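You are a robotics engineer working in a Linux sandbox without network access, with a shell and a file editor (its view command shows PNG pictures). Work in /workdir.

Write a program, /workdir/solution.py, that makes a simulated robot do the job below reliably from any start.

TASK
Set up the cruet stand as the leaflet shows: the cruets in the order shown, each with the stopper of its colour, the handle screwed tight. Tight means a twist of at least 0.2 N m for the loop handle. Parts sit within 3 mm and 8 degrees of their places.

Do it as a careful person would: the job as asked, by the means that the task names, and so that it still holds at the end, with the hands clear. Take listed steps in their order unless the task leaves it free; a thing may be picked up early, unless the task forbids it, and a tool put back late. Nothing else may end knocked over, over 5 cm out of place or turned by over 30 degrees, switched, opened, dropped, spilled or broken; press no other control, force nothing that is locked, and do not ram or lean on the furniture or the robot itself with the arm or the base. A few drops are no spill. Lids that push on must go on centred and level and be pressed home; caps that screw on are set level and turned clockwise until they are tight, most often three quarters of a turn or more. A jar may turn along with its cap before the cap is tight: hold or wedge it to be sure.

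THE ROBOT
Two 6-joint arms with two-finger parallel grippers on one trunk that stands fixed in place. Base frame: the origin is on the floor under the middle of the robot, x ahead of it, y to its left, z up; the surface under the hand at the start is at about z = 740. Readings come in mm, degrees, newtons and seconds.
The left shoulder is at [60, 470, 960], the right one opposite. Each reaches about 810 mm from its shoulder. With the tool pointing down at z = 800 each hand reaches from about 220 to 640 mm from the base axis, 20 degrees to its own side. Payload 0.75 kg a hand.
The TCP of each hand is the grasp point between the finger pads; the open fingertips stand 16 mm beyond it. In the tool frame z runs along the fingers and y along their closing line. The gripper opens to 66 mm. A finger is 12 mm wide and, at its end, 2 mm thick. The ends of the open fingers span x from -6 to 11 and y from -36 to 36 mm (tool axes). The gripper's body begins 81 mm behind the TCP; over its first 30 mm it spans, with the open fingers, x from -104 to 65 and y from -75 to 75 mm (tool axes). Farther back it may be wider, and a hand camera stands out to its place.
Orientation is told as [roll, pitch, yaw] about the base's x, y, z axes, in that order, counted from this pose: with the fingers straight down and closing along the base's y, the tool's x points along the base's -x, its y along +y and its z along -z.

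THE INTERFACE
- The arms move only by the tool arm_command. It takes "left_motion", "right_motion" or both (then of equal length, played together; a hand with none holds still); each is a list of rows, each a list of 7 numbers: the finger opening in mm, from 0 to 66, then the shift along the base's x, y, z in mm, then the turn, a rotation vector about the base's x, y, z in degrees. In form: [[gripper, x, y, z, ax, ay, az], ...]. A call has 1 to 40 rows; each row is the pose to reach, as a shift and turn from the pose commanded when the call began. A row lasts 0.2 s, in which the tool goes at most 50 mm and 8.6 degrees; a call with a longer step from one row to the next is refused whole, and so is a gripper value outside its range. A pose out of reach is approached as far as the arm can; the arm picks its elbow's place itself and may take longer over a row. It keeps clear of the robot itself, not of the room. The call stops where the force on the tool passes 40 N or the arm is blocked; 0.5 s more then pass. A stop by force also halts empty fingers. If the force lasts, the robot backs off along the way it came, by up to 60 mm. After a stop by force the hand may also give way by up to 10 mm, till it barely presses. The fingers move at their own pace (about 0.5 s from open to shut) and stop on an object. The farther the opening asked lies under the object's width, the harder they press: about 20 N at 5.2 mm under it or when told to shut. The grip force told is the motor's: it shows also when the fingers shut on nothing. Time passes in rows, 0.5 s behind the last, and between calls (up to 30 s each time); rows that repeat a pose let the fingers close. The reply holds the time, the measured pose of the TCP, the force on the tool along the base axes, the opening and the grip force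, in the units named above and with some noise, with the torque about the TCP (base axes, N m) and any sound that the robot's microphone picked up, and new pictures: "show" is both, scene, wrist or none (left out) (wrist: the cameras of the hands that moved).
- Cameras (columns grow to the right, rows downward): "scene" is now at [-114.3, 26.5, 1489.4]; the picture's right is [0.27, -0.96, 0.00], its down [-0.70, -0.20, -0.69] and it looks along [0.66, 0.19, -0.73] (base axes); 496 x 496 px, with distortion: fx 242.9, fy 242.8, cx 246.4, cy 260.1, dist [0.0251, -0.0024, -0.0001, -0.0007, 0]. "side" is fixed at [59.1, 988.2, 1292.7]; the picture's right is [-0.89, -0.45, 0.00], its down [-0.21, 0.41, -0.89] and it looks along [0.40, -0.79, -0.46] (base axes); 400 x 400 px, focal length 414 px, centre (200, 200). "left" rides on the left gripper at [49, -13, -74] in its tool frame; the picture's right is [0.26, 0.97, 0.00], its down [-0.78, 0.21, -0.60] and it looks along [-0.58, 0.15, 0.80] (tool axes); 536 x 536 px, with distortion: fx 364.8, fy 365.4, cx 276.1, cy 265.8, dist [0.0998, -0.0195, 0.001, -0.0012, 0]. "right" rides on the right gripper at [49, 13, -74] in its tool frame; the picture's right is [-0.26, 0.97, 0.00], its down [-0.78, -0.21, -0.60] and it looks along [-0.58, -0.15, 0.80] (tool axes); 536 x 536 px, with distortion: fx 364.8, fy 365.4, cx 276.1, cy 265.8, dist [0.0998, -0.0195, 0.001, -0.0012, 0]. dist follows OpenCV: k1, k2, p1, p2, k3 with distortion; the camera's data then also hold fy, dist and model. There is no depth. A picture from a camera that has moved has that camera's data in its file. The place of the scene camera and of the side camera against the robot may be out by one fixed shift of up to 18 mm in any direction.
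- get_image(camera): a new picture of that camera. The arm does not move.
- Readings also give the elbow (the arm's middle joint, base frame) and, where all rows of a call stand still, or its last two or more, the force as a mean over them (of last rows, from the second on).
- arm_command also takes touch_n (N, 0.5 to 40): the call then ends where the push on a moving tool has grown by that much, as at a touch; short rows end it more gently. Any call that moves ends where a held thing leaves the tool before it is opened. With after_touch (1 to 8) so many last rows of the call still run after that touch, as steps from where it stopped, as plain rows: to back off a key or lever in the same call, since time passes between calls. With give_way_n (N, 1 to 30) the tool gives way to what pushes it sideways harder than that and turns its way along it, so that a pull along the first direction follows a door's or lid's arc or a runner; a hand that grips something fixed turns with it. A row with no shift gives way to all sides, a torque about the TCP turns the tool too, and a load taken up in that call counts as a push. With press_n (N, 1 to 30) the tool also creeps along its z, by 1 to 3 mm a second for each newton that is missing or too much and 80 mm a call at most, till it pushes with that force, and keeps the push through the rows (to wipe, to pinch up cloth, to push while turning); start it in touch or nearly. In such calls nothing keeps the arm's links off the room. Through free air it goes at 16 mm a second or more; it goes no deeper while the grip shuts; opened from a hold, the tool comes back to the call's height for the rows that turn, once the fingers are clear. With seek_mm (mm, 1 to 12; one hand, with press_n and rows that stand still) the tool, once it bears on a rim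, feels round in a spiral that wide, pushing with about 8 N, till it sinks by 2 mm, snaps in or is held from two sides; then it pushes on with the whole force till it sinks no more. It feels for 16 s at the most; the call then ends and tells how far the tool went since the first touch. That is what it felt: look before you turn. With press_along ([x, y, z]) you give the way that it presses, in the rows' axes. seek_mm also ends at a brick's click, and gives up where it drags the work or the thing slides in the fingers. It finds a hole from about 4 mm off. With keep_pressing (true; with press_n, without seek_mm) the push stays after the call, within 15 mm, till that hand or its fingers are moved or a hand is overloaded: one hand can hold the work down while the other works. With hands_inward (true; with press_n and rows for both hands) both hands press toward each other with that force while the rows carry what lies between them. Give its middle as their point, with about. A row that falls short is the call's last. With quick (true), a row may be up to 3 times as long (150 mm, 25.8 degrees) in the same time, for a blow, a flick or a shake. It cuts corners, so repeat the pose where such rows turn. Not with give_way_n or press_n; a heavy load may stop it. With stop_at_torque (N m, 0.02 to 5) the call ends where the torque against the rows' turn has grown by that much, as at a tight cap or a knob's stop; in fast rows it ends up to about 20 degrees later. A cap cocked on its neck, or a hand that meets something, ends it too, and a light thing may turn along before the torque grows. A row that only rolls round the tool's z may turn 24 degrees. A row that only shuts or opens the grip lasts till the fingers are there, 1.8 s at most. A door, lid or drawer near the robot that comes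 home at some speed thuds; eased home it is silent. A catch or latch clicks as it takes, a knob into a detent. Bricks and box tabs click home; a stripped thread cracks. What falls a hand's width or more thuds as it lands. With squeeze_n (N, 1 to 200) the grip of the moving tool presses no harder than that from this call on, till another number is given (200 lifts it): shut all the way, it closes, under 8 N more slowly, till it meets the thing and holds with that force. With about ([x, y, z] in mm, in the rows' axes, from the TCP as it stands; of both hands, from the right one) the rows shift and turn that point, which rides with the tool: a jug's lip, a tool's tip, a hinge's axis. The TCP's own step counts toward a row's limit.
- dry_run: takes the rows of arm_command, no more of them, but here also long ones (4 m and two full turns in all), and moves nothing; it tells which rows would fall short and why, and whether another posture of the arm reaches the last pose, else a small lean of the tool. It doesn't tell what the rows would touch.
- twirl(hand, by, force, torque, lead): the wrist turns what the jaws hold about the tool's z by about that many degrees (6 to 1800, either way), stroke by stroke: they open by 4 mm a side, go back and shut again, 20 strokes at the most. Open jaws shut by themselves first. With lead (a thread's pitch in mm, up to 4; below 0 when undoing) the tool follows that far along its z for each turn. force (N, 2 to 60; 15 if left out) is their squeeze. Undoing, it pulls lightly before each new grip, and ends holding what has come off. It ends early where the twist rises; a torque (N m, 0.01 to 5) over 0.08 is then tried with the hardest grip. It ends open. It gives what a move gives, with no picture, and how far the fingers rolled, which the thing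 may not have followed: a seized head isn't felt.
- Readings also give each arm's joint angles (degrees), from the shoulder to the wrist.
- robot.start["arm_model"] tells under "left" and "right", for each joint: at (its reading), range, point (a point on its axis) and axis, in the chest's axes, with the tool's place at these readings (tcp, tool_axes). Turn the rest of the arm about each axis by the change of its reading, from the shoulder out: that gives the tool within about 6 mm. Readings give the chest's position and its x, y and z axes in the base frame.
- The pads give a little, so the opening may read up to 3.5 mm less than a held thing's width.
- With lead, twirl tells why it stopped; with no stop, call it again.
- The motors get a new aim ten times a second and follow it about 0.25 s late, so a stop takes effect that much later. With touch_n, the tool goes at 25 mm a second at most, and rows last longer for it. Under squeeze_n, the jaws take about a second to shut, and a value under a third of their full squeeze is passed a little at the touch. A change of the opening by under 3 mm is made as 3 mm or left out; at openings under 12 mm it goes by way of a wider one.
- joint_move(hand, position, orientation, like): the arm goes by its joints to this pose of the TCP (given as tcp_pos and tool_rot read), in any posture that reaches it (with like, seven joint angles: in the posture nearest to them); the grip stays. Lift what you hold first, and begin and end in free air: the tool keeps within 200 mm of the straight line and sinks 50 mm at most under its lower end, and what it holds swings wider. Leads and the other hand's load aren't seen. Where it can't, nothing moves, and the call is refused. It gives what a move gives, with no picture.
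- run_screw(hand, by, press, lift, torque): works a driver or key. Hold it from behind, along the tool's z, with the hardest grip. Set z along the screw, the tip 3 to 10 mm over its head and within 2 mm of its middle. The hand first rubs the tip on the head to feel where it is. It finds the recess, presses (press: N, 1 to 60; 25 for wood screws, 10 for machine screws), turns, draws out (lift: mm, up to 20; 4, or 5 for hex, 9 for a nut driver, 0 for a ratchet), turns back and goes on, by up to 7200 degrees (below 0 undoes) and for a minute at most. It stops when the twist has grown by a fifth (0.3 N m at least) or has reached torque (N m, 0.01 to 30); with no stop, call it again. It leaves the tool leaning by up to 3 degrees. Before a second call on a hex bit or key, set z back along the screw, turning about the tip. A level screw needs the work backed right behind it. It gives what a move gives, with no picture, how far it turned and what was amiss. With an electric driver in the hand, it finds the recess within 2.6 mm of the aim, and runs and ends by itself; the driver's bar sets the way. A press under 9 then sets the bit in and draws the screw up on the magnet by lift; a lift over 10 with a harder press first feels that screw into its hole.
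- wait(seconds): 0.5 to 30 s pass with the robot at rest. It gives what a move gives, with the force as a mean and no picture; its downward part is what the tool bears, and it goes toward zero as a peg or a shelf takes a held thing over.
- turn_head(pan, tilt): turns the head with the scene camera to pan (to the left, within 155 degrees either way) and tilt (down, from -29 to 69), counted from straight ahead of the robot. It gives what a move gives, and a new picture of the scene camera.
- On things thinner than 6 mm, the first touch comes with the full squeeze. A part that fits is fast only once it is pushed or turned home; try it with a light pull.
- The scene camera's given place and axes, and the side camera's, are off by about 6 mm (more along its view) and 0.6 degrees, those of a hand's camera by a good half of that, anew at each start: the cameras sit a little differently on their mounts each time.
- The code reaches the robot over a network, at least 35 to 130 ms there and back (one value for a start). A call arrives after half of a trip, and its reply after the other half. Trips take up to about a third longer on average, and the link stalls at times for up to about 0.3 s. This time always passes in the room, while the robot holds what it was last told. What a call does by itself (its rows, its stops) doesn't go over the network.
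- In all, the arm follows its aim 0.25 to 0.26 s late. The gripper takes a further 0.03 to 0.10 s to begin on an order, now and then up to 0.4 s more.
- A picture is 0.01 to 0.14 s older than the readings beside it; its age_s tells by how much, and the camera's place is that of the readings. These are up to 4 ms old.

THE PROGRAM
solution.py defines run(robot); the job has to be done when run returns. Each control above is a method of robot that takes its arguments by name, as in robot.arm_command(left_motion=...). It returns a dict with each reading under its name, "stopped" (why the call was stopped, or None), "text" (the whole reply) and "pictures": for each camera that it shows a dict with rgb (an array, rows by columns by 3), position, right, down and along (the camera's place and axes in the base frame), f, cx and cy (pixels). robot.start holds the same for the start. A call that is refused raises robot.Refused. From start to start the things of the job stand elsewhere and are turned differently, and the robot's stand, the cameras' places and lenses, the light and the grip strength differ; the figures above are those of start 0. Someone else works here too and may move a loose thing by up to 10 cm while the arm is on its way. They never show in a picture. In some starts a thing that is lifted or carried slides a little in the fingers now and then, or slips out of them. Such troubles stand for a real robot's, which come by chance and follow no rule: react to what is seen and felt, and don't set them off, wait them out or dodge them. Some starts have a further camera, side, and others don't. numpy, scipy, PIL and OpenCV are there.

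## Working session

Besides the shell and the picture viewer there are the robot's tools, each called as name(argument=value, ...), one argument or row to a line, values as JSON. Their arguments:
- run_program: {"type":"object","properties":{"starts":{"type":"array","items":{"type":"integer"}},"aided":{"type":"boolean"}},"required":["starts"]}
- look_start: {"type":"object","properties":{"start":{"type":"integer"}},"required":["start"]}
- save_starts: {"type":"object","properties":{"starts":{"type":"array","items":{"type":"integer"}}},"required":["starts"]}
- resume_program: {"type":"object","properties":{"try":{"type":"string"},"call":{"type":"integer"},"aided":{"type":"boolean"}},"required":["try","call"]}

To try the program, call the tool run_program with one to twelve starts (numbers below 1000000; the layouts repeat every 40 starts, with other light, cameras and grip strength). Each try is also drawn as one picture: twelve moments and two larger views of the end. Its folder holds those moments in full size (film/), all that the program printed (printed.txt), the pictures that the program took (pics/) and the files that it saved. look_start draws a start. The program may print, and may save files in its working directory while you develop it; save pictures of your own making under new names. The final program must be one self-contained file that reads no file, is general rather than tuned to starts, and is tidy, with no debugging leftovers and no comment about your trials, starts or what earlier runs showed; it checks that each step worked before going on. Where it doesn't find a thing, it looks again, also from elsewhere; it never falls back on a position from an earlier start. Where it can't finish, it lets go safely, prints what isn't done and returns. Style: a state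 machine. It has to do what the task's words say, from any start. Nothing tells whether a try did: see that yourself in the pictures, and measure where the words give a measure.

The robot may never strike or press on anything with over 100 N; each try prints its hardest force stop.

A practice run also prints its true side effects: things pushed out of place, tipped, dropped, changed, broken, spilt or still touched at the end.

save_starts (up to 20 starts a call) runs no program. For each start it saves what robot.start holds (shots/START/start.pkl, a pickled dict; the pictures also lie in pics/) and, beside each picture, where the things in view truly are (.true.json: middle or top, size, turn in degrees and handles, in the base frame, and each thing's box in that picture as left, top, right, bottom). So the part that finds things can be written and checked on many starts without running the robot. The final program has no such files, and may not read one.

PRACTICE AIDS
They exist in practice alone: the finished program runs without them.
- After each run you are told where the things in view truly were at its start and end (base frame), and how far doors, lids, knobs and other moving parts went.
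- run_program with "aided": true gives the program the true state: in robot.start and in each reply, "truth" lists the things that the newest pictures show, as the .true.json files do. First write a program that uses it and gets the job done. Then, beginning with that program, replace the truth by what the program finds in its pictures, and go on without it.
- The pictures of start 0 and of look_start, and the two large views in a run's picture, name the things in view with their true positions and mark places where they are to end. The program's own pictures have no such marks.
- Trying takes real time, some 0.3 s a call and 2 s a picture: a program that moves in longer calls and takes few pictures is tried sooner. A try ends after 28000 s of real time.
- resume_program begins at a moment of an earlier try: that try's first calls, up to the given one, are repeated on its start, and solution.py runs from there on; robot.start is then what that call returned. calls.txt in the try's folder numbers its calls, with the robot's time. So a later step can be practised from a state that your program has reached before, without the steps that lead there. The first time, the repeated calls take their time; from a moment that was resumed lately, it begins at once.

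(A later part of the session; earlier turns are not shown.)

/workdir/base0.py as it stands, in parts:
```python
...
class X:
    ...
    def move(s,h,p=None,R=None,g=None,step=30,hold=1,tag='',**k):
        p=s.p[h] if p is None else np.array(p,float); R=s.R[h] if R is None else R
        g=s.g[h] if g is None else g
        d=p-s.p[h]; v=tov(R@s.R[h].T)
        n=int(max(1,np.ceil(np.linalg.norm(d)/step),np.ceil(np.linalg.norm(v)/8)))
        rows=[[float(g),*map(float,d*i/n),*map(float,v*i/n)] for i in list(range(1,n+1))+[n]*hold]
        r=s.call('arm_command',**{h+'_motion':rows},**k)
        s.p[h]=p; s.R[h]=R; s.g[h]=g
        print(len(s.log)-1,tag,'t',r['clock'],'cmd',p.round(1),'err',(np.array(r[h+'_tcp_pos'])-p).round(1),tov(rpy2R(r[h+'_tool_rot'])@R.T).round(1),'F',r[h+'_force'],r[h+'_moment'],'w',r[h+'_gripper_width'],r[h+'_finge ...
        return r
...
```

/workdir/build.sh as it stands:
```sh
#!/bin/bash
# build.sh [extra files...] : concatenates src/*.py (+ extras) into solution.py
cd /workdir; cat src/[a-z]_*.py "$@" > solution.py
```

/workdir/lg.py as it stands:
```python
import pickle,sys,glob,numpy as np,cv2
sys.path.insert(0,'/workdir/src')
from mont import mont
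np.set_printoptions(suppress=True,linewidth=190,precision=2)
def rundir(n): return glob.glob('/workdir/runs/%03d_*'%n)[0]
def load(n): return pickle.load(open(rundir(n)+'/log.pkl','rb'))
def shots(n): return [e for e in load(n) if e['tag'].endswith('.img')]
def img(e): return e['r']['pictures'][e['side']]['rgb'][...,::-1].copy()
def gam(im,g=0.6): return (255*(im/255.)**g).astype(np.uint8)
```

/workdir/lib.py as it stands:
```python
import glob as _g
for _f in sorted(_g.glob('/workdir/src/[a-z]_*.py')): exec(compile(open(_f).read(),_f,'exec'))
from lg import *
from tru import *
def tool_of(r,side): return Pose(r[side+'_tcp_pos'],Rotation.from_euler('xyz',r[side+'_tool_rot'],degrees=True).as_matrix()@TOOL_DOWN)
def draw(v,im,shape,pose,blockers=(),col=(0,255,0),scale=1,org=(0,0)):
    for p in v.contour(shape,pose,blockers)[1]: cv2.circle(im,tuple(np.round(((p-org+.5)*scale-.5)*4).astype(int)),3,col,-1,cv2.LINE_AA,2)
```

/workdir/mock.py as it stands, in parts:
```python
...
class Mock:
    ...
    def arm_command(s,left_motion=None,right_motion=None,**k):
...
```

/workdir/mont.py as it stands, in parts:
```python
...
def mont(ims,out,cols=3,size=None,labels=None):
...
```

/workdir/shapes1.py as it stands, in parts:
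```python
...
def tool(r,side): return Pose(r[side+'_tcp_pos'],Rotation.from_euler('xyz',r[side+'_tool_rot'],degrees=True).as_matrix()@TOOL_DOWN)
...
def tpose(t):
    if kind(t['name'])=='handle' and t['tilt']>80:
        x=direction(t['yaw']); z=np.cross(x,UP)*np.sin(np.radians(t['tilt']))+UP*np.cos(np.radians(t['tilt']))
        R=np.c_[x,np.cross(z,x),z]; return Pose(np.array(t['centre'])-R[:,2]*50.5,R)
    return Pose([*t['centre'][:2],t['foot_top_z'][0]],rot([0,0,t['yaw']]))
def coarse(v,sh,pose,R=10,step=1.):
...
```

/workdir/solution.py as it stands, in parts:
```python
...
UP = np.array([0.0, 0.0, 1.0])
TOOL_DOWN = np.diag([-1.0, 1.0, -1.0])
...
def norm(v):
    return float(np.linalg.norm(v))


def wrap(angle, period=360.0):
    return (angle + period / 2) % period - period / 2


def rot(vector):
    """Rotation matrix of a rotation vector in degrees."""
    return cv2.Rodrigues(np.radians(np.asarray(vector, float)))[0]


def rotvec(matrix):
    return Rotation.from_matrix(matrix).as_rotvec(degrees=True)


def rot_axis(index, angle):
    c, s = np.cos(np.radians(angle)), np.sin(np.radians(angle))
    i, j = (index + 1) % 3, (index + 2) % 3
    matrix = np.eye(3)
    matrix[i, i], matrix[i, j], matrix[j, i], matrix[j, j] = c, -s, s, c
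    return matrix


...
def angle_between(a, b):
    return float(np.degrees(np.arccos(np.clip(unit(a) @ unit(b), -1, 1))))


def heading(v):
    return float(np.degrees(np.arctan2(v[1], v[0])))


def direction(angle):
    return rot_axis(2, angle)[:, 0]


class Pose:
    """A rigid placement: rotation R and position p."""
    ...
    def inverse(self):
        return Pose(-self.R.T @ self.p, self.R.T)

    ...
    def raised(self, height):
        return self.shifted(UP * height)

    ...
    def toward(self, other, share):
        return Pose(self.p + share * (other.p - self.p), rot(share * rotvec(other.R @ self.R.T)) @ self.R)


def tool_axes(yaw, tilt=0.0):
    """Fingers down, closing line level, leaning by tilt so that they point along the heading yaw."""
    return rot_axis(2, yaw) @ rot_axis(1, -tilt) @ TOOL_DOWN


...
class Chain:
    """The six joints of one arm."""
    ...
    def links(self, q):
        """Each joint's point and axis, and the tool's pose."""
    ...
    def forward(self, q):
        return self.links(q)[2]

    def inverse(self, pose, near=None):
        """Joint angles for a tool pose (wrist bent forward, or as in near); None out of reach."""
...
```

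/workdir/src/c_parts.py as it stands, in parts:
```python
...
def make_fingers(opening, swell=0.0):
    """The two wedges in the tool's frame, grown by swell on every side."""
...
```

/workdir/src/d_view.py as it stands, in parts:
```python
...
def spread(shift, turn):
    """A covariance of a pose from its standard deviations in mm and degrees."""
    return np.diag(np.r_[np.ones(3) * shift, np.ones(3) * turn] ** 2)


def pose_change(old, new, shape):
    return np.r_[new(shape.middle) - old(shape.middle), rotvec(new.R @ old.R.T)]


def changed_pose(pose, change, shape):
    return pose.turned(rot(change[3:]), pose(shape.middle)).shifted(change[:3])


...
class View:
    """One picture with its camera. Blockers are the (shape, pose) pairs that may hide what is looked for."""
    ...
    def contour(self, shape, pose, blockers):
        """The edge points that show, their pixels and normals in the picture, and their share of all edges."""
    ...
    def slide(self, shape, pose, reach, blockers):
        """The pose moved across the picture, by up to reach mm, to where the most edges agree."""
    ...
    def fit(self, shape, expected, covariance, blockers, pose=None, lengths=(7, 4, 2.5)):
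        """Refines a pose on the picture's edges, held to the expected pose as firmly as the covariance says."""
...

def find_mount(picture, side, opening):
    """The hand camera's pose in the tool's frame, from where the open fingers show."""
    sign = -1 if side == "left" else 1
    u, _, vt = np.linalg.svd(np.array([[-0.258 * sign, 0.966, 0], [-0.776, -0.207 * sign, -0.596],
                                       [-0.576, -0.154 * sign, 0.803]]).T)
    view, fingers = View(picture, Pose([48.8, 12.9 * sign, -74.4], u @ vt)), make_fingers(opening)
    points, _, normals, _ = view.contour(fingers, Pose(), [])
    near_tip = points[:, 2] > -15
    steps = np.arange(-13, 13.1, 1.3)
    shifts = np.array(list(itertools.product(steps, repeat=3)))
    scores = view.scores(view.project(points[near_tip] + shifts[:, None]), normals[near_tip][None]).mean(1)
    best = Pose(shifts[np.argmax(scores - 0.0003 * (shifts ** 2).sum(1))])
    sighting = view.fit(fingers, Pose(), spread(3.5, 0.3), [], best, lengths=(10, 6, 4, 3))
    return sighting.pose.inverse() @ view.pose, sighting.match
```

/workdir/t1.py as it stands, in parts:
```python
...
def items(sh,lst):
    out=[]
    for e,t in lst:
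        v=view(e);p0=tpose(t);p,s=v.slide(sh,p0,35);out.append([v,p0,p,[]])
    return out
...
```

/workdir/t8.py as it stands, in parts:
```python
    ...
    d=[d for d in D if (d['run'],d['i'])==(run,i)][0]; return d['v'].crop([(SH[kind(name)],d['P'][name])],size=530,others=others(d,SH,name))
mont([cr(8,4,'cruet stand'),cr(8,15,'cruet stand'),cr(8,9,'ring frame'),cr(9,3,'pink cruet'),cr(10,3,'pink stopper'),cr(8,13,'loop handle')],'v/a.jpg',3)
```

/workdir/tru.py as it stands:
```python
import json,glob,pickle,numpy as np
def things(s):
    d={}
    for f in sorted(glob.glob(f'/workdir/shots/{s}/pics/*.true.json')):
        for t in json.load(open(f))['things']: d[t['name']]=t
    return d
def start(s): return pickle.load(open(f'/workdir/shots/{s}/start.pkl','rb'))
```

```bash
cd /workdir; python3 - <<'EOF'
s=open('src/d_view.py').read()
a=s.index('def find_mount'); b=s.index("    points, _, normals, _ = view.contour(fingers")
s=s[:a]+'''def find_mount(picture, tool, opening):
    """The hand camera's pose in the tool's frame, from where the open fingers show, and how well they match."""
    view, fingers = View(picture), make_fingers(opening)
    view.pose = tool.inverse() @ view.pose
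'''+s[b:]
open('src/d_view.py','w').write(s)
EOF
cat > src/e_arm.py <<'EOF'


# ---------------------------------------------------------------- moving an arm

class Setback(Exception):
    """A step did not work out; the job looks again and goes on."""


class Arm:
    """One arm. Its joints read wrong by an offset, and by a small part that holds only near one posture."""

    def __init__(self, robot, side):
        self.robot, self.side, self.chain = robot, side, Chain(side)
        self.offset, self.local, self.travel = np.zeros(6), np.zeros(6), 0.0
        self.lead = np.zeros(6)
        self.reading = None
        self.read(robot.start)
        self.opening, self.held = 66.0, None
        self.mount, self.mount_match = find_mount(robot.start["pictures"][side], self.pose, self.width)

    def read(self, reply):
        turn = Rotation.from_euler("xyz", reply[self.side + "_tool_rot"], degrees=True).as_matrix()
        coarse = np.array(reply[self.side + "_joint angles"])[[0, 1, 3, 4, 5, 6]]
        fine = self.chain.inverse(Pose(reply[self.side + "_tcp_pos"], turn @ TOOL_DOWN), coarse)
        reading = coarse if fine is None or abs(fine - coarse).max() > 0.5 else fine
        if self.reading is not None:
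            self.travel += abs(reading - self.reading).max()
        self.reading, self.width = reading, reply[self.side + "_gripper_width"]
        self.force, self.moment = np.array(reply[self.side + "_force"]), np.array(reply[self.side + "_moment"])

    @property
    def memory(self):
        return np.exp(-self.travel / 30)

    @property
    def angles(self):
        return self.reading + self.offset + self.local * self.memory

    @property
    def pose(self):
        return self.chain.forward(self.angles)

    def play(self, angles):
        """How far each joint stops short of its command."""
        points = self.chain.links(angles)[0]
        return np.array([0.12, 0.1 + np.hypot(*(points[3] - points[0])[:2]) / 480, 0.2, 0.3, 0.35, 0.05])

    def follow(self, path, touching=False, **options):
        """Plays true joint angles, a row each, with every joint's command led by its play. Tells if it was stopped."""
        error, previous, lead = self.angles - self.reading, self.angles, self.lead
        last = begin = self.chain.forward(self.reading + lead)
        rows = []
        for angles in path:
            play, step = self.play(angles), angles - previous
            lead = np.clip(lead + np.clip(abs(step) / 0.06, 0, 1) * (np.sign(step) * play - lead), -play, play)
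            command, previous = angles - error + lead, angles
            pose = self.chain.forward(command)
            parts = int(max(norm(pose.p - last.p) / 48, norm(rotvec(pose.R @ last.R.T)) / 8.3)) + 1
            for part in range(1, parts + 1):
                row = last.toward(pose, part / parts)
                rows.append([float(v) for v in (self.opening, *(row.p - begin.p), *rotvec(row.R @ begin.R.T))])
            last = pose
        self.reply = self.robot.arm_command(**{self.side + "_motion": rows}, **options)
        self.read(self.reply)
        stopped = self.reply["stopped"]
        self.lead = np.zeros(6) if stopped else command - self.reading
        if not touching:
            self.lead = np.clip(self.lead, -self.play(self.angles), self.play(self.angles))
        return stopped

    def solve(self, pose, near=None):
        angles = self.chain.inverse(pose, self.angles if near is None else near)
        if angles is None:
            raise Setback("a pose is out of reach")
        return angles

    def line(self, target, step):
        """Joint angles along the straight way to a pose, slowing toward its end."""
        start, path = self.pose, [self.angles]
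        count = int(max(norm(target.p - start.p) / step, norm(rotvec(target.R @ start.R.T)) / 6)) + 2
        for share in 1 - (1 - np.arange(1, count + 1) / count) ** 1.5:
            path.append(self.solve(start.toward(target, share), path[-1]))
        return path[1:]

    def run(self, path):
        for first in range(0, len(path), 24):
            if self.follow(path[first:first + 24]):
                raise Setback("the %s arm was stopped: %s" % (self.side, self.reply["stopped"]))

    def go(self, target, step=25):
        self.run(self.line(target, step))

    def swing_to(self, goal):
        """To these joint angles, all joints in step."""
        start = self.angles
        count = int(max(norm(self.chain.forward(goal).p - self.pose.p) / 32, abs(goal - start).max() / 5.5)) + 2
        self.run([start + (goal - start) * (1 - np.cos(np.pi * k / count)) / 2 for k in range(1, count + 1)])

    def carrying(self, point, shift):
        """Joint angles that shift a point of the tool by the three large joints alone; the wrist sticks and slips."""
        angles = self.angles
        goal = self.pose(point) + shift
        for _ in range(3):
            points, axes, pose = self.chain.links(angles)
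            rates = np.radians(np.cross(axes[:3], pose(point) - points[:3])).T
            angles = angles + np.r_[np.linalg.solve(rates.T @ rates + 0.01 * np.eye(3), rates.T @ (goal - pose(point))), 0, 0, 0]
        return angles

    def settle(self, target, point=(0, 0, 0), within=0.7, tries=4):
        """Works a point of the tool to where it is when the tool has the target pose."""
        for _ in range(2):
            if norm(rotvec(target.R @ self.pose.R.T)) > 1.2:
                self.run([self.solve(target)] * 2)
        for _ in range(tries):
            miss = target(point) - self.pose(point)
            if norm(miss * [1, 1, 0.5]) < within:
                break
            self.run([self.carrying(point, miss)] * 2)

    def set_opening(self, opening, **options):
        self.opening = opening
        self.follow([self.angles] * 3, touching=True, **options)

    def take_picture(self):
        self.follow([self.angles], show="wrist")
        return View(self.reply["pictures"][self.side], self.pose @ self.mount)
EOF
cat > src/f_world.py <<'EOF'


# ---------------------------------------------------------------- what is known of the things and the arms' errors

JOINT_OFFSETS = np.array([0.8, 0.8, 0.9, 2.5, 1.3, 1.5])
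LOCAL_ERRORS = np.array([0.12, 0.2, 0.2, 0.25, 0.25, 0.3])


class Thing:
    """A part of the set. It has a pose while it is known to rest somewhere, and a grip while a hand holds it."""

    def __init__(self, kind, colour=None):
        self.kind, self.colour, self.shape = kind, colour, SHAPES[kind]
        self.name = "%s %s" % (colour, kind) if colour else kind
        self.pose = self.grip = None
        self.seated = False


class World:
    """A Kalman filter over the poses of the things and the joint errors of both arms."""

    def __init__(self, arms, things):
        self.arms, self.things = arms, things
        self.block = {arm: np.arange(12) + 12 * k for k, arm in enumerate(arms)}
        self.block.update({thing: np.arange(6) + 12 * len(arms) + 6 * k for k, thing in enumerate(things)})
        self.covariance = np.diag(np.r_[np.tile(np.r_[JOINT_OFFSETS, LOCAL_ERRORS], len(arms)), np.ones(6 * len(things))] ** 2)

    def put(self, thing, pose, covariance):
        block = self.block[thing]
        self.covariance[block], self.covariance[:, block] = 0, 0
        self.covariance[np.ix_(block, block)] = covariance
        thing.pose = pose

    def loosen(self, things, shift, turn):
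        """These things may have slid together over the table."""
        rates = np.zeros((len(self.covariance), 3))
        for thing in things:
            arm = thing.pose(thing.shape.middle) - things[0].pose.p
            rates[self.block[thing]] = [[shift, 0, -np.radians(turn) * arm[1]], [0, shift, np.radians(turn) * arm[0]],
                                        [0, 0, 0], [0, 0, 0], [0, 0, 0], [0, 0, turn]]
        self.covariance += rates @ rates.T

    def fade(self, arm):
        """What was learnt of the arm's local error fades as it moves on."""
        block, kept = self.block[arm][6:], arm.memory
        self.covariance[block] *= kept
        self.covariance[:, block] *= kept
        self.covariance[block, block] += (1 - kept ** 2) * LOCAL_ERRORS ** 2
        arm.local, arm.travel = arm.local * kept, 0.0

    def rates(self, arm, thing):
        """How each error moves the thing as the arm's camera sees it."""
        points, axes, _ = arm.chain.links(arm.angles)
        joints = np.r_[np.radians(np.cross(axes, thing.pose(thing.shape.middle) - points)).T, axes.T]
        rates = np.zeros((6, len(self.covariance)))
        rates[:, self.block[arm]], rates[:, self.block[thing]] = np.tile(-joints, 2), np.eye(6)
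        return rates

    def doubt(self, arm, thing):
        rates = self.rates(arm, thing)
        return rates @ self.covariance @ rates.T + spread(0.5, 0.5)

    def learn(self, arm, thing, sighting):
        """Takes a sighting in, unless it is at odds with what is known."""
        sight = sighting.pose(thing.shape.middle) - (arm.pose @ arm.mount).p
        noise = np.linalg.inv(sighting.information + np.linalg.inv(spread(30, 30)))
        miss = pose_change(thing.pose, sighting.pose, thing.shape) + noise @ sighting.pull
        noise += spread(0.15 + 0.001 * norm(sight), 0.5)
        noise[:3, :3] += np.outer(sight, sight) * 0.008 ** 2
        rates = self.rates(arm, thing)
        weight = np.linalg.inv(rates @ self.covariance @ rates.T + noise)
        self.surprise = miss @ weight @ miss
        if self.surprise > 30:
            return False
        gain = self.covariance @ rates.T @ weight
        change = gain @ miss
        self.covariance -= gain @ rates @ self.covariance
        self.covariance = (self.covariance + self.covariance.T) / 2
        for each in self.arms:
            each.offset, each.local = each.offset + change[self.block[each][:6]], each.local + change[self.block[each][6:]]
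        for each in self.things:
            if each.pose:
                each.pose = changed_pose(each.pose, change[self.block[each]], each.shape)
        return True

    def blockers(self, arm, apart=None):
        placed = [(thing.shape, thing.pose) for thing in self.things if thing.pose and thing is not apart]
        held = [(arm.held.shape, arm.pose @ arm.held.grip)] if arm.held and arm.held is not apart else []
        return [(make_fingers(arm.width, 0.6), arm.pose)] + held + placed

    def sight(self, arm, view, thing):
        """Fits a thing near where it is thought to be."""
        doubt, blockers = self.doubt(arm, thing), self.blockers(arm, thing)
        pose = view.slide(thing.shape, thing.pose, 3 * np.sqrt(np.linalg.eigvalsh(doubt[:3, :3])[-1]), blockers)
        return view.fit(thing.shape, thing.pose, doubt, blockers, pose)
EOF
cat > exp_base.py <<'EOF'


import pickle
COLOURS=['blue','yellow','green','pink']
TN={'stand':'cruet stand','frame':'ring frame','handle':'loop handle'}
class Tap:
    def __init__(s,robot): s.robot=robot; s.start=robot.start; s.Refused=robot.Refused; s.log=[]; s.tag=''; s.truth={t['name']:t for t in robot.start.get('truth',[])}
    def __getattr__(s,n):
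        def f(**k):
            r=getattr(s.robot,n)(**k); s.log.append(dict(call=n,k=k,r=r,tag=s.tag))
            s.truth.update({t['name']:t for t in r.get('truth',[])})
            return r
        return f
def tpose(t):
    if t['name']=='loop handle' and t['tilt']>80:
        x=direction(t['yaw']); z=np.cross(x,UP)*np.sin(np.radians(t['tilt']))+UP*np.cos(np.radians(t['tilt']))
        R=np.c_[x,np.cross(z,x),z]; return Pose(np.array(t['centre'])-R[:,2]*50.5,R)
    return Pose([*t['centre'][:2],t['foot_top_z'][0]],rot([0,0,t['yaw']]))
np.set_printoptions(suppress=True,precision=1,linewidth=200)
class Exp:
    def __init__(s,robot):
        s.tap=Tap(robot); s.L,s.R=Arm(s.tap,'left'),Arm(s.tap,'right')
        s.things=[Thing('stand'),Thing('frame'),Thing('handle')]+[Thing(k,c) for k in('cruet','stopper') for c in COLOURS]
        s.by={t.name:t for t in s.things}; s.W=World([s.L,s.R],s.things); s.views=[]
        for t in s.things: s.retruth(t)
    def tr(s,t): return s.tap.truth.get(TN.get(t.name,t.name))
    def trs(s,t): x=s.tr(t); return '%s c%s yaw %s tilt %s z%s'%(t.name,x['centre'],x['yaw'],x['tilt'],x['foot_top_z'])
    def retruth(s,t):
        x=s.tr(t)
        if x and (x['tilt']<3 or t.kind=='handle'): s.W.put(t,tpose(x),spread([.5,.5,.3],[.2,.2,1]))
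    def look(s,arm,tag=''):
        s.tap.tag=tag; v=arm.take_picture(); s.W.fade(arm); out=[]
        for t in s.things:
            x=s.tr(t)
            if t.pose and x and norm(tpose(x).p-t.pose.p)>8: print('moved:',s.trs(t)); t.pose=None; s.retruth(t)
        if arm.held:
            t=arm.held; e=arm.pose@t.grip; g=v.fit(t.shape,e,spread(2,4),s.W.blockers(arm,t),v.slide(t.shape,e,3,s.W.blockers(arm,t)))
            out.append('held %.2f/%.2f d%s'%(g.match,g.share,pose_change(e,g.pose,t.shape))); t.grip=arm.pose.inverse()@g.pose
        for t in sorted([t for t in s.things if t.pose],key=lambda t:norm(t.pose.p-arm.pose.p)-100*(t.kind=='stand')):
            if v.contour(t.shape,t.pose,s.W.blockers(arm,t))[3]<.25: continue
            g=s.W.sight(arm,v,t); ok=g.match>.2 and s.W.learn(arm,t,g); v.pose=arm.pose@arm.mount
            if not ok: out.append('%s? %.2f %.0f'%(t.name,g.match,getattr(s.W,'surprise',0)))
        s.views.append(dict(tag=tag,n=len(s.tap.log)-1,side=arm.side,cam=v.pose,tool=arm.pose,w=arm.width,poses={t.name:(t.pose or (arm.pose@t.grip if arm.held is t else None)) for t in s.things}))
        if out: print(' ',tag,'; '.join(out))
        return v
    def save(s):
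        V=[{**d,'cam':(d['cam'].p,d['cam'].R),'tool':(d['tool'].p,d['tool'].R),'poses':{k:(p.p,p.R) for k,p in d['poses'].items() if p}} for d in s.views]
        pickle.dump(dict(log=s.tap.log,views=V),open('log.pkl','wb'))
    def over(s,arm,T,z=None):
        z=max(T.p[2],arm.pose.p[2]) if z is None else z
        if arm.pose.p[2]<z-3: arm.go(Pose([*arm.pose.p[:2],z],arm.pose.R))
        arm.swing_to(arm.chain.inverse(Pose([*T.p[:2],z],T.R)))
        if z>T.p[2]+1: arm.go(T)
    def grasp_pose(s,t,yaw,tilt,height,depth):
        R=tool_axes(yaw,tilt); return Pose(t.pose([0,0,height])-R@[1.5,0,depth],R)
    def pick(s,arm,t,fn,opening,z=None):
        arm.opening=opening
        s.over(arm,fn().raised(90),z); s.look(arm,'hover90')
        arm.go(fn().raised(35)); s.look(arm,'hover35'); arm.settle(fn().raised(33))
        arm.go(fn(),12); arm.settle(fn(),within=1); s.look(arm,'at'); arm.settle(fn(),within=1)
        print('pick',t.name,'miss',arm.pose.inverse()(fn().p),rotvec(arm.pose.R@fn().R.T))
        arm.set_opening(0); t.grip=arm.pose.inverse()@t.pose; t.grip.p[1]-=t.grip(t.shape.middle)[1]; t.pose=None; arm.held=t
        print(' width',arm.width,arm.reply[arm.side+'_finger_force'])
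        arm.go(arm.pose.raised(40)); s.look(arm,'lifted'); print(' ',s.trs(t),'est',(arm.pose@t.grip).p,angle_between((arm.pose@t.grip).axis,UP))
    def state(s,arm,tag):
        t=arm.held; P=arm.pose@t.grip if t else arm.pose
        print(tag,P.p,'tilt %.1f'%angle_between(P.axis,UP if t else -UP),'F',arm.force,'M',np.array2string(arm.moment,precision=2),'w',arm.width,arm.reply['stopped'])
EOF
cat > exp1.py <<'EOF'
def run(robot):
    E=Exp(robot); L=E.L; fr,st=E.by['frame'],E.by['stand']
    try:
        E.look(L,'start')
        rad=lambda p:heading(p-L.chain.shoulder)
        near=lambda t,a:a+wrap(heading(t.pose.R[:,0])-a,90)
        E.pick(L,fr,lambda:E.grasp_pose(fr,near(fr,rad(fr.pose.p)),0,13,7),38)
        def tgt(h):
            y=near(st,rad(st.pose.p)); g=fr.grip; k=round(wrap(heading((tool_axes(y)@g.R)[:,0])-heading(st.pose.R[:,0]))/90)
            return st.pose@Pose([0,0,h],rot_axis(2,90*k))@g.inverse()
        E.over(L,tgt(110),900); E.look(L,'over'); 
        L.go(tgt(86)); E.look(L,'near'); L.settle(tgt(84),fr.grip.p); E.look(L,'near2');  L.settle(tgt(84),fr.grip.p); print(L.offset,L.local)
        print('stand',st.pose.p,E.trs(st)); E.state(L,'ready'); print(E.trs(fr))
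        L.run([L.carrying(fr.grip.p,(tgt(84)(fr.grip.p)-(L.pose@fr.grip).p)*[1,1,0]+[0,0,-d]) for d in(4,8,12,15)]); E.state(L,'on stud')
        L.settle(tgt(68),fr.grip.p); E.state(L,'on stud'); 
        L.follow([L.carrying(fr.grip.p,[0,0,-d]) for d in np.arange(2,36,2)],touching=True,touch_n=6); E.state(L,'touch'); print(L.reply['text'][-300:])
        if (L.pose@fr.grip).p[2]>TABLE+50:
            L.follow([L.angles]*4,touching=True,press_n=8,seek_mm=3); E.state(L,'seek'); print(L.reply['text'][-300:])
        E.look(L,'down'); print(E.trs(fr),E.trs(st))
        L.set_opening(38); fr.pose=None; L.held=None; L.go(L.pose.raised(60)); E.look(L,'after'); print(E.trs(fr),E.trs(st))
    finally: E.save()
EOF
./build.sh exp_base.py exp1.py; python3 -c "import ast;ast.parse(open('solution.py').read())"
```

```text
(no output)
```

run_program(
  starts=[2],
  aided=true,
)

```text
start 2: the program ran to its end; ended at 73 s after 43 calls; force stops 0; side effects: cs frame is still touched; picture: runs/011_start2/film.png
truly, at the start (base frame, mm): cruet stand middle [397.0, 223.0, 778.0], turned 166.0 degrees; ring frame middle [383.0, 454.0, 751.0], turned -137.0 degrees; pink cruet middle [506.0, -142.0, 785.0], turned -34.0 degrees; pink stopper middle [428.0, -27.0, 759.0], turned 104.0 degrees; green cruet middle [432.0, 78.0, 785.0], turned -22.0 degrees; green stopper middle [292.0, -51.0, 759.0], turned -141.0 degrees; yellow cruet middle [546.0, 38.0, 785.0], turned 92.0 degrees; yellow stopper middle [566.0, 134.0, 759.0], turned -177.0 degrees; blue cruet middle [414.0, -219.0, 785.0], turned 157.0 degrees; blue stopper middle [567.0, -102.0, 759.0], turned 133.0 degrees; loop handle middle [337.0, 66.0, 749.0], turned 103.0 degrees; drilled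 stopper block middle [345.0, -75.0, 752.0], turned -90.0 degrees; large tree tier middle [450.0, -390.0, 770.0], turned -79.0 degrees
truly, at the end (base frame, mm): cruet stand middle [396.0, 224.0, 778.0], turned 166.0 degrees; ring frame middle [396.0, 226.0, 806.0], turned -104.0 degrees; pink cruet middle [506.0, -142.0, 785.0], turned -34.0 degrees; pink stopper middle [428.0, -27.0, 759.0], turned 104.0 degrees; green cruet middle [432.0, 78.0, 785.0], turned -22.0 degrees; green stopper middle [292.0, -51.0, 759.0], turned -141.0 degrees; yellow cruet middle [546.0, 38.0, 785.0], turned 92.0 degrees; yellow stopper middle [566.0, 134.0, 759.0], turned -177.0 degrees; blue cruet middle [414.0, -219.0, 785.0], turned 157.0 degrees; blue stopper middle [567.0, -102.0, 759.0], turned 133.0 degrees; loop handle middle [337.0, 66.0, 749.0], turned 103.0 degrees; drilled stopper block middle [345.0, -75.0, 752.0], turned -90.0 degrees; cruet leaflet middle [724.0, 379.0, 873.0], turned -90.0 degrees; large tree tier middle [450.0, -390.0, 770.0], turned -79.0 degrees; candelabra leaflet middle [726.0, -49.0, 873.0], turned 90.0 degrees
pick frame miss [-0.4  0.1 -0.5] [-0.2 -0.6  0.2]
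 width 23.2 32.6
  lifted held 0.53/0.52 d[-1.2  1.5  0.5 -0.4 -0.1  0.1]
  frame c[380.0, 455.0, 790.0] yaw -137.0 tilt 0 z[779.0, 801.0] est [379.9 454.9 778.8] 0.40679724305792475
  over held 0.57/0.52 d[ 0.  0. -0.  0. -0. -0.]
  near held 0.57/0.52 d[-0. -0.  0. -0. -0. -0.]
  near2 held 0.58/0.52 d[ 0. -0.  0.  0. -0.  0.]
[-0.2 -0.  -0.1  1.1 -0.3  0.6] [ 0.   0.  -0.   0.1  0.   0. ]
stand [397.6 223.2 740.1] stand c[397.0, 223.0, 778.0] yaw 166.0 tilt 0 z[740.0, 817.0]
ready [396.4 224.2 823.3] tilt 0.2 F [-1.   0.3 -5.7] M [-0.12 -0.14 -0.02] w 23.2 None
frame c[396.0, 224.0, 835.0] yaw -105.0 tilt 0 z[824.0, 846.0]
on stud [397.1 224.1 810.3] tilt 1.5 F [-4.4  3.7  1.2] M [ 0.13  0.15 -0.01] w 23.2 None
on stud [397.8 223.3 807.3] tilt 0.3 F [ 7.5 -5.5 -3.9] M [0.12 0.16 0.01] w 23.2 None
touch [395.6 224.6 801.4] tilt 0.5 F [-0.2  0.4 -2.2] M [-0.12 -0.14  0.02] w 23.2 stopped in row 4 (left hand): the force on the tool changed by as much as was asked; the commanded pose now lies on the row's line, as far along as the tool got
0, -150.0]
chest position: [-0.1, -0.1, 959.9]
chest axes: [[1.0, 0.0, 0.0], [0.0, 1.0, 0.0], [0.0, 0.0, 1.0]]
head pan, tilt: [12.4, 50.9]
stopped in row 4 (left hand): the force on the tool changed by as much as was asked; the commanded pose now lies on the row's line, as far along as the tool got
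seek [397.9 224.7 781.4] tilt 0.3 F [  1.6 -10.3  11.9] M [0.09 0.38 0.13] w 23.2 None
ht_elbow: [142.1, -367.0, 1236.1]
left joints allow a turn about the tool's z of: [190.0, -150.0]
the left tool went since the first touch: [-0.4, 0.9, -0.4]
chest position: [-0.3, -0.3, 959.9]
chest axes: [[1.0, 0.0, 0.0003], [0.0, 1.0, 0.0002], [-0.0003, -0.0002, 1.0]]
head pan, tilt: [12.4, 50.9]
  down held 0.55/0.50 d[ 0.1 -0.1  2.9  0.7  1.1  0. ]
frame c[397.0, 224.0, 793.0] yaw -105.0 tilt 0 z[782.0, 804.0] stand c[397.0, 224.0, 778.0] yaw 166.0 tilt 0 z[740.0, 817.0]
frame c[396.0, 226.0, 806.0] yaw -104.0 tilt 8 z[786.0, 826.0] stand c[396.0, 224.0, 778.0] yaw 166.0 tilt 0 z[740.0, 817.0]
```

```bash
cd /workdir; cat > vw.py <<'EOF'
from lib import *
import sys
def LOG(n): return pickle.load(open(rundir(n)+'/log.pkl','rb'))
def mkview(G,d):
    return View(G['log'][d['n']]['r']['pictures'][d['side']],Pose(*d['cam']))
def overlay(G,d,size=536,marks=True):
    v=mkview(G,d); im=gam(v.rgb[...,::-1].copy(),.8); sc=size/536; im=cv2.resize(im,None,fx=sc,fy=sc,interpolation=cv2.INTER_CUBIC if sc>1 else cv2.INTER_AREA)
    items=[(SHAPES[k.split()[-1]],Pose(*p)) for k,p in d['poses'].items()]; F=(make_fingers(d['w'],.6),Pose(*d['tool']))
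    if marks:
        for s,p in items: draw(v,im,s,p,[F]+[o for o in items if o[1] is not p],scale=sc)
    return im
if __name__=='__main__':
    G=LOG(int(sys.argv[1])); ids=eval(sys.argv[2]) if len(sys.argv)>2 else range(len(G['views'])); size=int(sys.argv[3]) if len(sys.argv)>3 else 500
    ids=list(ids)
    mont([overlay(G,G['views'][i],size,len(sys.argv)<=4) for i in ids],'v/a.jpg',max(1,1600//size),None,['%d %s'%(i,G['views'][i]['tag']) for i in ids])
EOF
python3 vw.py 11 "[3,4,5,7,8,9]"; python3 - <<'EOF'
from vw import *
G=LOG(11)
for e in G['log'][-12:]:
    r=e['r']; print(len(e['k']['left_motion']),np.array(e['k']['left_motion'][-1]),r['left_tcp_pos'],r['left_force'],r['left_gripper_width'],r['clock'])
EOF
```

```text
2 [  0.    -2.98   4.3  -13.21   1.13   1.53   0.23] [401.0, 224.2, 843.2] [3.0, -3.1, 0.5] 23.2 41.0
2 [ 0.   -0.29  0.87 -1.6   0.14  0.19  0.07] [400.1, 225.0, 841.6] [2.3, -2.0, 1.4] 23.2 42.0
2 [ 0.    4.8  -3.02 15.48 -1.31 -1.79  0.05] [399.9, 225.8, 841.9] [-1.0, 0.3, -5.7] 23.2 43.0
4 [  0.    -2.25   0.78 -29.48   2.06   2.82  -0.1 ] [401.0, 225.4, 828.9] [-4.4, 3.7, 1.2] 23.2 44.4
2 [ 0.    2.45 -2.58 10.58 -1.69 -3.1  -0.27] [403.5, 223.6, 825.5] [7.4, -5.0, -3.5] 23.2 45.4
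2 [ 0.   -2.67  1.03  1.12  0.06  0.08 -0.1 ] [401.1, 224.7, 826.0] [7.5, -5.5, -3.9] 23.2 46.3
17 [  0.    -2.19   1.62 -47.81   3.13   4.23  -0.  ] [399.1, 225.8, 820.0] [-0.2, 0.4, -2.2] 23.2 48.2
4 [0. 0. 0. 0. 0. 0. 0.] [401.0, 226.0, 800.1] [1.6, -10.3, 11.9] 23.2 67.2
1 [  0.     4.14  -1.53 -11.94  -1.04  -1.21  -0.46] [401.0, 225.9, 796.2] [-14.0, 1.1, 26.3] 23.6 68.0
3 [38.  0.  0.  0.  0.  0.  0.] [400.7, 225.8, 796.1] [1.7, 0.0, 0.4] 38.4 70.5
4 [38.   -1.15  0.15 60.35 -0.23 -0.02  0.44] [397.4, 236.1, 828.2] [-1.0, -0.2, -6.1] 38.4 71.9
1 [38.  0.  0.  0.  0.  0.  0.] [397.6, 236.0, 828.6] [-1.5, -1.2, -5.1] 38.4 72.7
```

View /workdir/v/a.jpg

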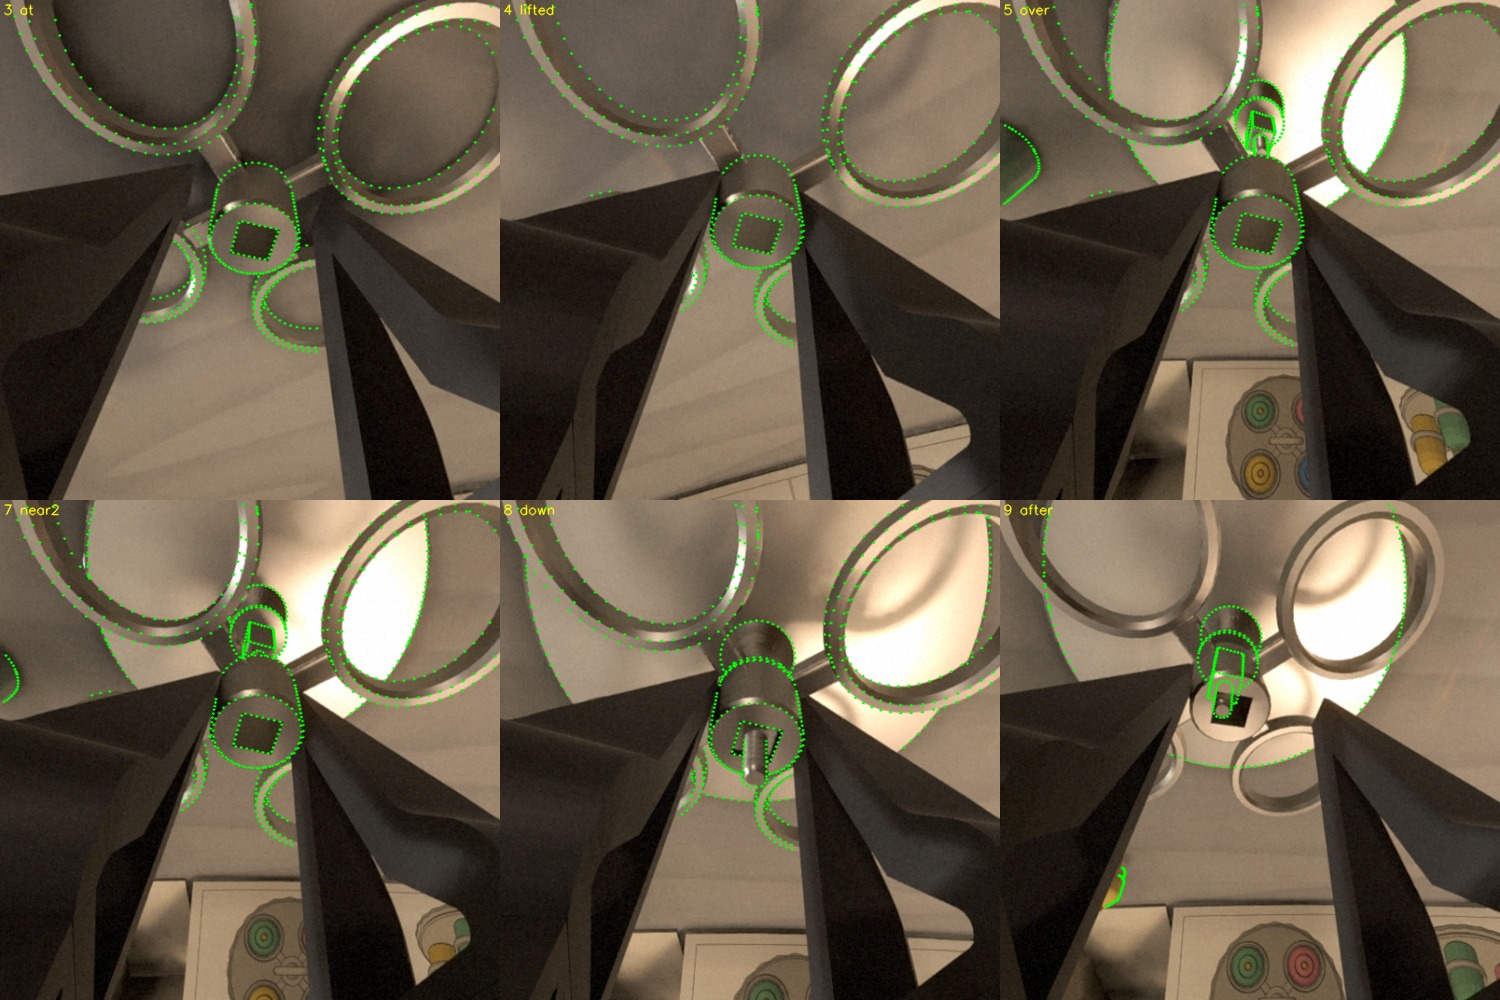

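```bash
cd /workdir; cat > t10.py <<'EOF'
from vw import *
def series(n,st,side='left'):
    G=LOG(n); ch=Chain(side); r=start(st); aim=tool_of(r,side); out=[]
    for e in G['log']:
        if e['call']!='arm_command' or side+'_motion' not in e['k']: continue
        r=e['r']; row=np.array(e['k'][side+'_motion'][-1])
        if r['stopped'] or 'press_n' in e['k']: break
        aim=Pose(aim.p+row[1:4],rot(row[4:])@aim.R); q=ch.inverse(tool_of(r,side)); qa=ch.inverse(aim,q); P,A,T=ch.links(q)
        tau=-(np.cross(A,(T.p-P)/1000)@np.array(r[side+'_force'])+A@np.array(r[side+'_moment']))
        out.append((qa-q,tau,q,r['clock']))
    return out
if __name__=='__main__':
    S=series(11,2)
    for l,t,q,c in S: print(c,l,t)
    l=np.array([s[0] for s in S]);t=np.array([s[1] for s in S])
    for j in range(6):
        A=np.c_[l[:,j],np.ones(len(l))]; k=np.linalg.lstsq(A,t[:,j],rcond=None)[0]; print(j,k.round(3),'resid deg',np.std(t[:,j]-A@k)/k[0])
EOF
python3 t10.py
```

```text
1.1 [ 0.01  0.02 -0.    0.   -0.01  0.01] [-0.22 -0.77 -1.09 -0.08 -0.33  0.04]
5.7 [ 0.64 -1.74  1.56 -1.21 -1.73  0.73] [-0.32  0.11  2.23 -0.17  1.42 -0.01]
8.0 [ 1.35  1.14  0.95 -1.93 -2.34  2.55] [ 0.25  0.78  0.67  0.14 -0.07  0.04]
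8.7 [ 1.31  0.97  0.93 -1.93 -2.16  2.52] [ 0.31  0.55  0.5   0.12 -0.1  -0.02]
10.3 [ 0.83  1.35  0.2  -2.23 -1.61  2.67] [ 0.4   0.92  0.83  0.12  0.06 -0.03]
11.1 [ 0.86  1.04  0.16 -2.22 -1.53  2.69] [ 0.06  0.68  0.16 -0.01 -0.2  -0.01]
12.3 [ 0.43 -0.39 -0.28 -2.06 -1.68  2.34] [-0.   -1.6  -1.63 -0.02 -0.29 -0.01]
13.3 [ 0.57 -0.59 -0.36 -2.18 -1.4   2.39] [ 0.04 -1.34 -0.73  0.03 -0.13  0.  ]
14.3 [ 0.78 -0.84  0.19 -2.18 -1.51  2.41] [ 0.09 -0.64  1.17  0.01  0.98 -0.02]
15.3 [ 0.76 -0.62  0.18 -2.07 -1.63  2.3 ] [ 0.17  0.01  1.86 -0.02  1.06 -0.08]
16.7 [ 0.64  1.17 -0.27 -2.31 -1.61  2.49] [-0.13  0.6  -0.36  0.   -0.47  0.01]
17.8 [ 0.83  0.97  0.14 -2.42 -1.24  2.88] [-0.26  1.25  1.12 -0.1   0.28 -0.01]
18.7 [ 0.98 -0.7   0.15 -2.59 -1.23  3.02] [-0.19 -0.44  1.39 -0.05  0.94 -0.  ]
19.7 [ 0.95 -0.7   0.08 -2.47 -1.39  2.88] [ 0.1  -0.28  1.97 -0.01  1.04 -0.03]
20.7 [ 1.03  0.35 -0.35 -2.59 -1.26  3.05] [-0.01 -0.55 -0.75  0.03 -0.39  0.02]
21.5 [ 0.98  0.36 -0.36 -2.45 -1.18  2.87] [-0.12 -0.22 -0.43  0.02 -0.29  0.04]
22.9 [ 0.98  0.33 -0.27 -2.87 -1.31  3.24] [-0.17 -0.41 -1.26 -0.04 -0.47  0.02]
24.1 [ 0.9  -0.97 -0.52 -2.11 -1.11  2.6 ] [ 0.25 -2.18 -1.29  0.09  0.12 -0.  ]
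24.9 [ 0.91 -0.95 -0.47 -2.11 -1.19  2.61] [ 0.1  -2.06 -1.25  0.02  0.11 -0.01]
26.9 [ 0.92 -1.26  0.42 -1.66 -1.76  2.11] [ 0.03 -2.01 -1.7  -0.05  0.07 -0.01]
30.2 [ 0.38  0.78 -1.19 -0.84  0.59  1.04] [ 0.23 -1.14 -3.06 -0.05 -1.46 -0.02]
31.4 [-0.02  1.15 -0.46 -0.34 -0.1   0.42] [-0.27  0.91  1.1  -0.03  0.24  0.01]
32.2 [-0.01  1.15 -0.53 -0.34 -0.03  0.43] [0.27 0.68 1.02 0.2  0.29 0.  ]
33.3 [ 0.11  1.31 -0.73 -0.45 -0.11  0.45] [0.09 0.41 0.66 0.06 0.13 0.  ]
34.1 [ 0.17  1.32 -0.81 -0.5  -0.12  0.43] [ 0.03  0.82  0.55  0.05 -0.07  0.  ]
35.2 [ 0.35 -0.48 -1.24 -0.73  0.02  0.53] [ 0.06 -2.16 -1.53  0.04 -0.13  0.01]
36.2 [ 0.43 -0.7  -1.43 -0.86  0.11  1.06] [ 0.31 -1.83 -1.05  0.2  -0.01  0.04]
37.2 [ 0.45 -1.   -1.21 -0.67 -0.05  1.04] [ 0.17 -2.58 -1.6   0.05 -0.18  0.02]
38.1 [ 0.54 -0.95 -1.01 -0.68  0.28  0.93] [ 0.62 -1.32  0.84  0.23  0.92  0.01]
38.9 [ 0.53 -0.95 -0.99 -0.68  0.26  0.92] [ 0.34 -0.86  1.71  0.13  1.33  0.  ]
40.0 [ 0.52 -0.94 -0.77 -0.75  0.3   0.76] [-0.13 -0.94  1.47  0.    1.35  0.  ]
41.0 [ 0.3   0.68 -0.71 -0.82  0.33  1.01] [-0.3   0.55  1.54 -0.15  0.69 -0.02]
42.0 [ 0.22  0.81 -0.93 -0.74  0.54  0.95] [-0.12  0.75  1.27 -0.05  0.41  0.  ]
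43.0 [ 0.21 -1.05 -1.25 -0.69  0.36  0.67] [-0.16 -2.32 -1.58 -0.08 -0.01  0.02]
44.4 [ 0.35  1.21 -1.36 -0.69  0.23  0.72] [ 0.18 -0.45 -2.07  0.07 -1.35  0.01]
45.4 [ 0.58 -1.24 -0.35 -1.12 -0.18  1.27] [ 0.13 -0.49  2.34  0.05  1.57 -0.02]
46.3 [ 0.53 -1.21 -0.56 -0.9   0.25  0.88] [-0.03 -0.59  2.41  0.01  1.66 -0.  ]
0 [ 0.11 -0.02] resid deg 1.9667982002211573
1 [ 0.8  -0.46] resid deg 0.930809069979032
2 [0.82 0.44] resid deg 1.6277795698557969
3 [0.01 0.04] resid deg 5.935549199413127
4 [0.04 0.26] resid deg 20.466628969724407
5 [-0.01  0.01] resid deg -4.444295671192647
```

```bash
cd /workdir; python3 - <<'EOF'
from vw import *
G=LOG(11); ch=Chain('left'); r=start(2); aim=tool_of(r,'left'); print(r['left_tcp_pos'],r['left_tool_rot'],r['left_joint angles'])
for e in G['log'][:30]:
    r=e['r']; row=np.array(e['k']['left_motion'][-1]); aim=Pose(aim.p+row[1:4],rot(row[4:])@aim.R); T=tool_of(r,'left')
    print(r['clock'],len(e['k']['left_motion']),row[1:].round(1),'|',(aim.p-T.p).round(1),rotvec(aim.R@T.R.T).round(1),ch.inverse(T).round(1))
EOF
```

```text
[322.0, 147.6, 1019.6] [0.6, 0.3, 0.0] [50.9, 11.6, 0.0, 82.8, -0.1, 86.3, 50.9]
1.1 1 [0. 0. 0. 0. 0. 0.] | [ 0.  -0.1 -0.1] [0. 0. 0.] [51.  11.5 82.9 -0.1 86.3 51. ]
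5.7 19 [ 60.5 309.9   3.8   0.8   0.1 -48.2] | [-2.4  0.6  1.8] [ 1.1 -2.  -0.1] [  2.4  -5.  103.3  -0.2  83.3 -45.6]
8.0 8 [  -4.1   -2.2 -181.6    0.6    0.5   -0.9] | [-0.7 -2.7 -9.9] [ 1.4 -0.4 -0.2] [  2.5   7.  124.5  -0.8  48.9 -45.9]
8.7 1 [0. 0. 0. 0. 0. 0.] | [-0.9 -2.5 -8.9] [ 1.4 -0.4 -0.2] [  2.5   7.2 124.5  -0.8  48.7 -45.8]
10.3 4 [ -0.3  -4.8 -58.5  -0.1   0.3   0.2] | [ 0.1 -0.2 -8.1] [ 1.3 -0.2  0. ] [  3.8  16.1 127.1  -0.9  37.3 -44.3]
11.1 1 [0. 0. 0. 0. 0. 0.] | [ 1.1 -0.4 -6.2] [ 1.3 -0.5 -0. ] [  3.8  16.5 127.2  -0.9  37.2 -44.3]
12.3 2 [ 8.9  2.3  9.8 -0.1 -2.   0.5] | [9.4 1.  3.2] [ 1.  -2.5  0.2] [  3.7  16.5 127.   -1.2  37.4 -43.9]
13.3 2 [ 4.9  1.5  3.  -0.  -0.8  0.3] | [9.6 0.5 4.8] [ 1.1 -2.5  0.1] [  3.3  16.5 126.5  -1.1  37.1 -44. ]
14.3 2 [-2.9 -1.   0.1  0.   0.2 -0.2] | [ 6.4 -0.5  4.4] [ 1.1 -2.3 -0.1] [  3.3  16.4 126.5  -1.1  37.2 -44. ]
15.3 2 [-0.  -0.6  0.9 -0.  -0.1 -0.1] | [ 6.3 -0.7  3.2] [ 1.  -2.2 -0.1] [  3.4  16.  126.6  -1.2  37.3 -43.9]
16.7 4 [ -0.1   0.2 -40.7  -0.3   1.1  -0.2] | [ 3.9  0.1 -5.8] [ 1.1 -0.8 -0.2] [  3.2  21.5 126.7  -0.7  31.3 -44.6]
17.8 2 [-5.8  0.4 -3.6  0.1  0.9  0. ] | [-0.1 -0.6 -5.7] [ 1.2 -0.2 -0.1] [  3.   22.1 126.9  -0.5  30.9 -45. ]
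18.7 2 [ 4.  -1.1  8.6 -0.1 -1.4 -0.2] | [ 5.6 -1.5  3.7] [ 1.1 -1.9 -0.2] [  3.   22.1 127.1  -0.4  30.9 -45.1]
19.7 2 [ 0.9 -0.6  1.8 -0.  -0.3 -0.1] | [ 6.7 -1.6  3.9] [ 1.1 -2.1 -0.2] [  3.2  21.8 127.2  -0.5  31.  -45. ]
20.7 2 [ 0.3 -0.1 -4.5  0.   0.5 -0. ] | [ 6.  -1.8 -0.9] [ 1.2 -1.4 -0.2] [  3.1  21.8 127.1  -0.4  30.9 -45.2]
21.5 1 [0. 0. 0. 0. 0. 0.] | [ 5.8 -1.7 -0.9] [ 1.1 -1.3 -0.2] [  3.2  21.8 127.1  -0.5  30.8 -45. ]
22.9 3 [0. 0. 0. 0. 0. 0.] | [ 5.7 -1.  -1. ] [ 1.3 -1.4 -0.2] [  3.1  21.8 127.   -0.1  31.  -45.3]
24.1 3 [ 3.2  0.  46.2 -0.  -1.  -0. ] | [10.6 -1.4  7.4] [ 1.1 -2.7  0. ] [  3.2  15.3 126.7  -0.5  38.2 -45.3]
24.9 1 [0. 0. 0. 0. 0. 0.] | [10.4 -1.4  7.1] [ 1.1 -2.7  0. ] [  3.2  15.2 126.6  -0.5  38.3 -45.3]
26.9 6 [ -1.4   1.5 102.7   0.4  -0.    0.2] | [ 4.9 -0.8  5.5] [ 1.2 -2.7  0.3] [  3.2   1.9 119.4  -0.7  58.8 -45.4]
30.2 14 [  14.1 -229.7  -12.2    1.1   -0.1   33.7] | [ 3.2 -2.5 -0. ] [ 0.7 -0.4  0.3] [37.  18.9 96.7 -3.2 66.  23.1]
31.4 3 [ -1.9  -0.6 -34.5  -1.5   0.7   0.1] | [ 1.7  0.2 -6.4] [0.6 0.3 0.3] [36.9 21.2 99.  -2.1 60.6 22.9]
32.2 1 [0. 0. 0. 0. 0. 0.] | [ 1.8  0.  -6.1] [0.6 0.3 0.3] [36.9 21.2 99.1 -2.1 60.5 22.8]
33.3 2 [ -0.6   3.4 -27.3  -0.3   0.3  -0.8] | [ 2.2 -1.  -6.5] [0.6 0.2 0.1] [ 36.3  23.4 101.5  -1.7  56.   21.5]
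34.1 1 [0. 0. 0. 0. 0. 0.] | [ 2.5 -1.6 -6.2] [ 0.6  0.1 -0. ] [ 36.2  23.4 101.5  -1.6  56.   21.5]
35.2 2 [ 4.5 -5.3 14.2 -1.3 -1.7 -0.2] | [ 6.9 -5.7  9. ] [-0.5 -1.7 -0.2] [ 36.2  23.6 101.5  -1.4  55.9  21.4]
36.2 2 [ 1.7 -1.6  3.6 -0.3 -0.5 -0. ] | [ 7.8 -6.7 11.5] [-0.6 -2.1  0.2] [ 36.2  23.5 101.4  -1.3  55.8  20.9]
37.2 2 [ 0.9 -1.   2.5 -0.2 -0.3 -0. ] | [ 7.2 -7.  12.9] [-0.9 -2.2  0.2] [ 36.2  23.5 101.   -1.5  55.9  20.9]
38.1 2 [-1.5  0.2  0.5  0.   0.  -0.1] | [ 4.7 -6.  11.6] [-0.6 -1.7  0. ] [ 36.2  23.2 101.1  -1.5  55.6  21. ]
38.9 1 [0. 0. 0. 0. 0. 0.] | [ 4.7 -5.9 11.5] [-0.6 -1.7  0. ] [ 36.2  23.2 101.1  -1.5  55.6  21. ]
```

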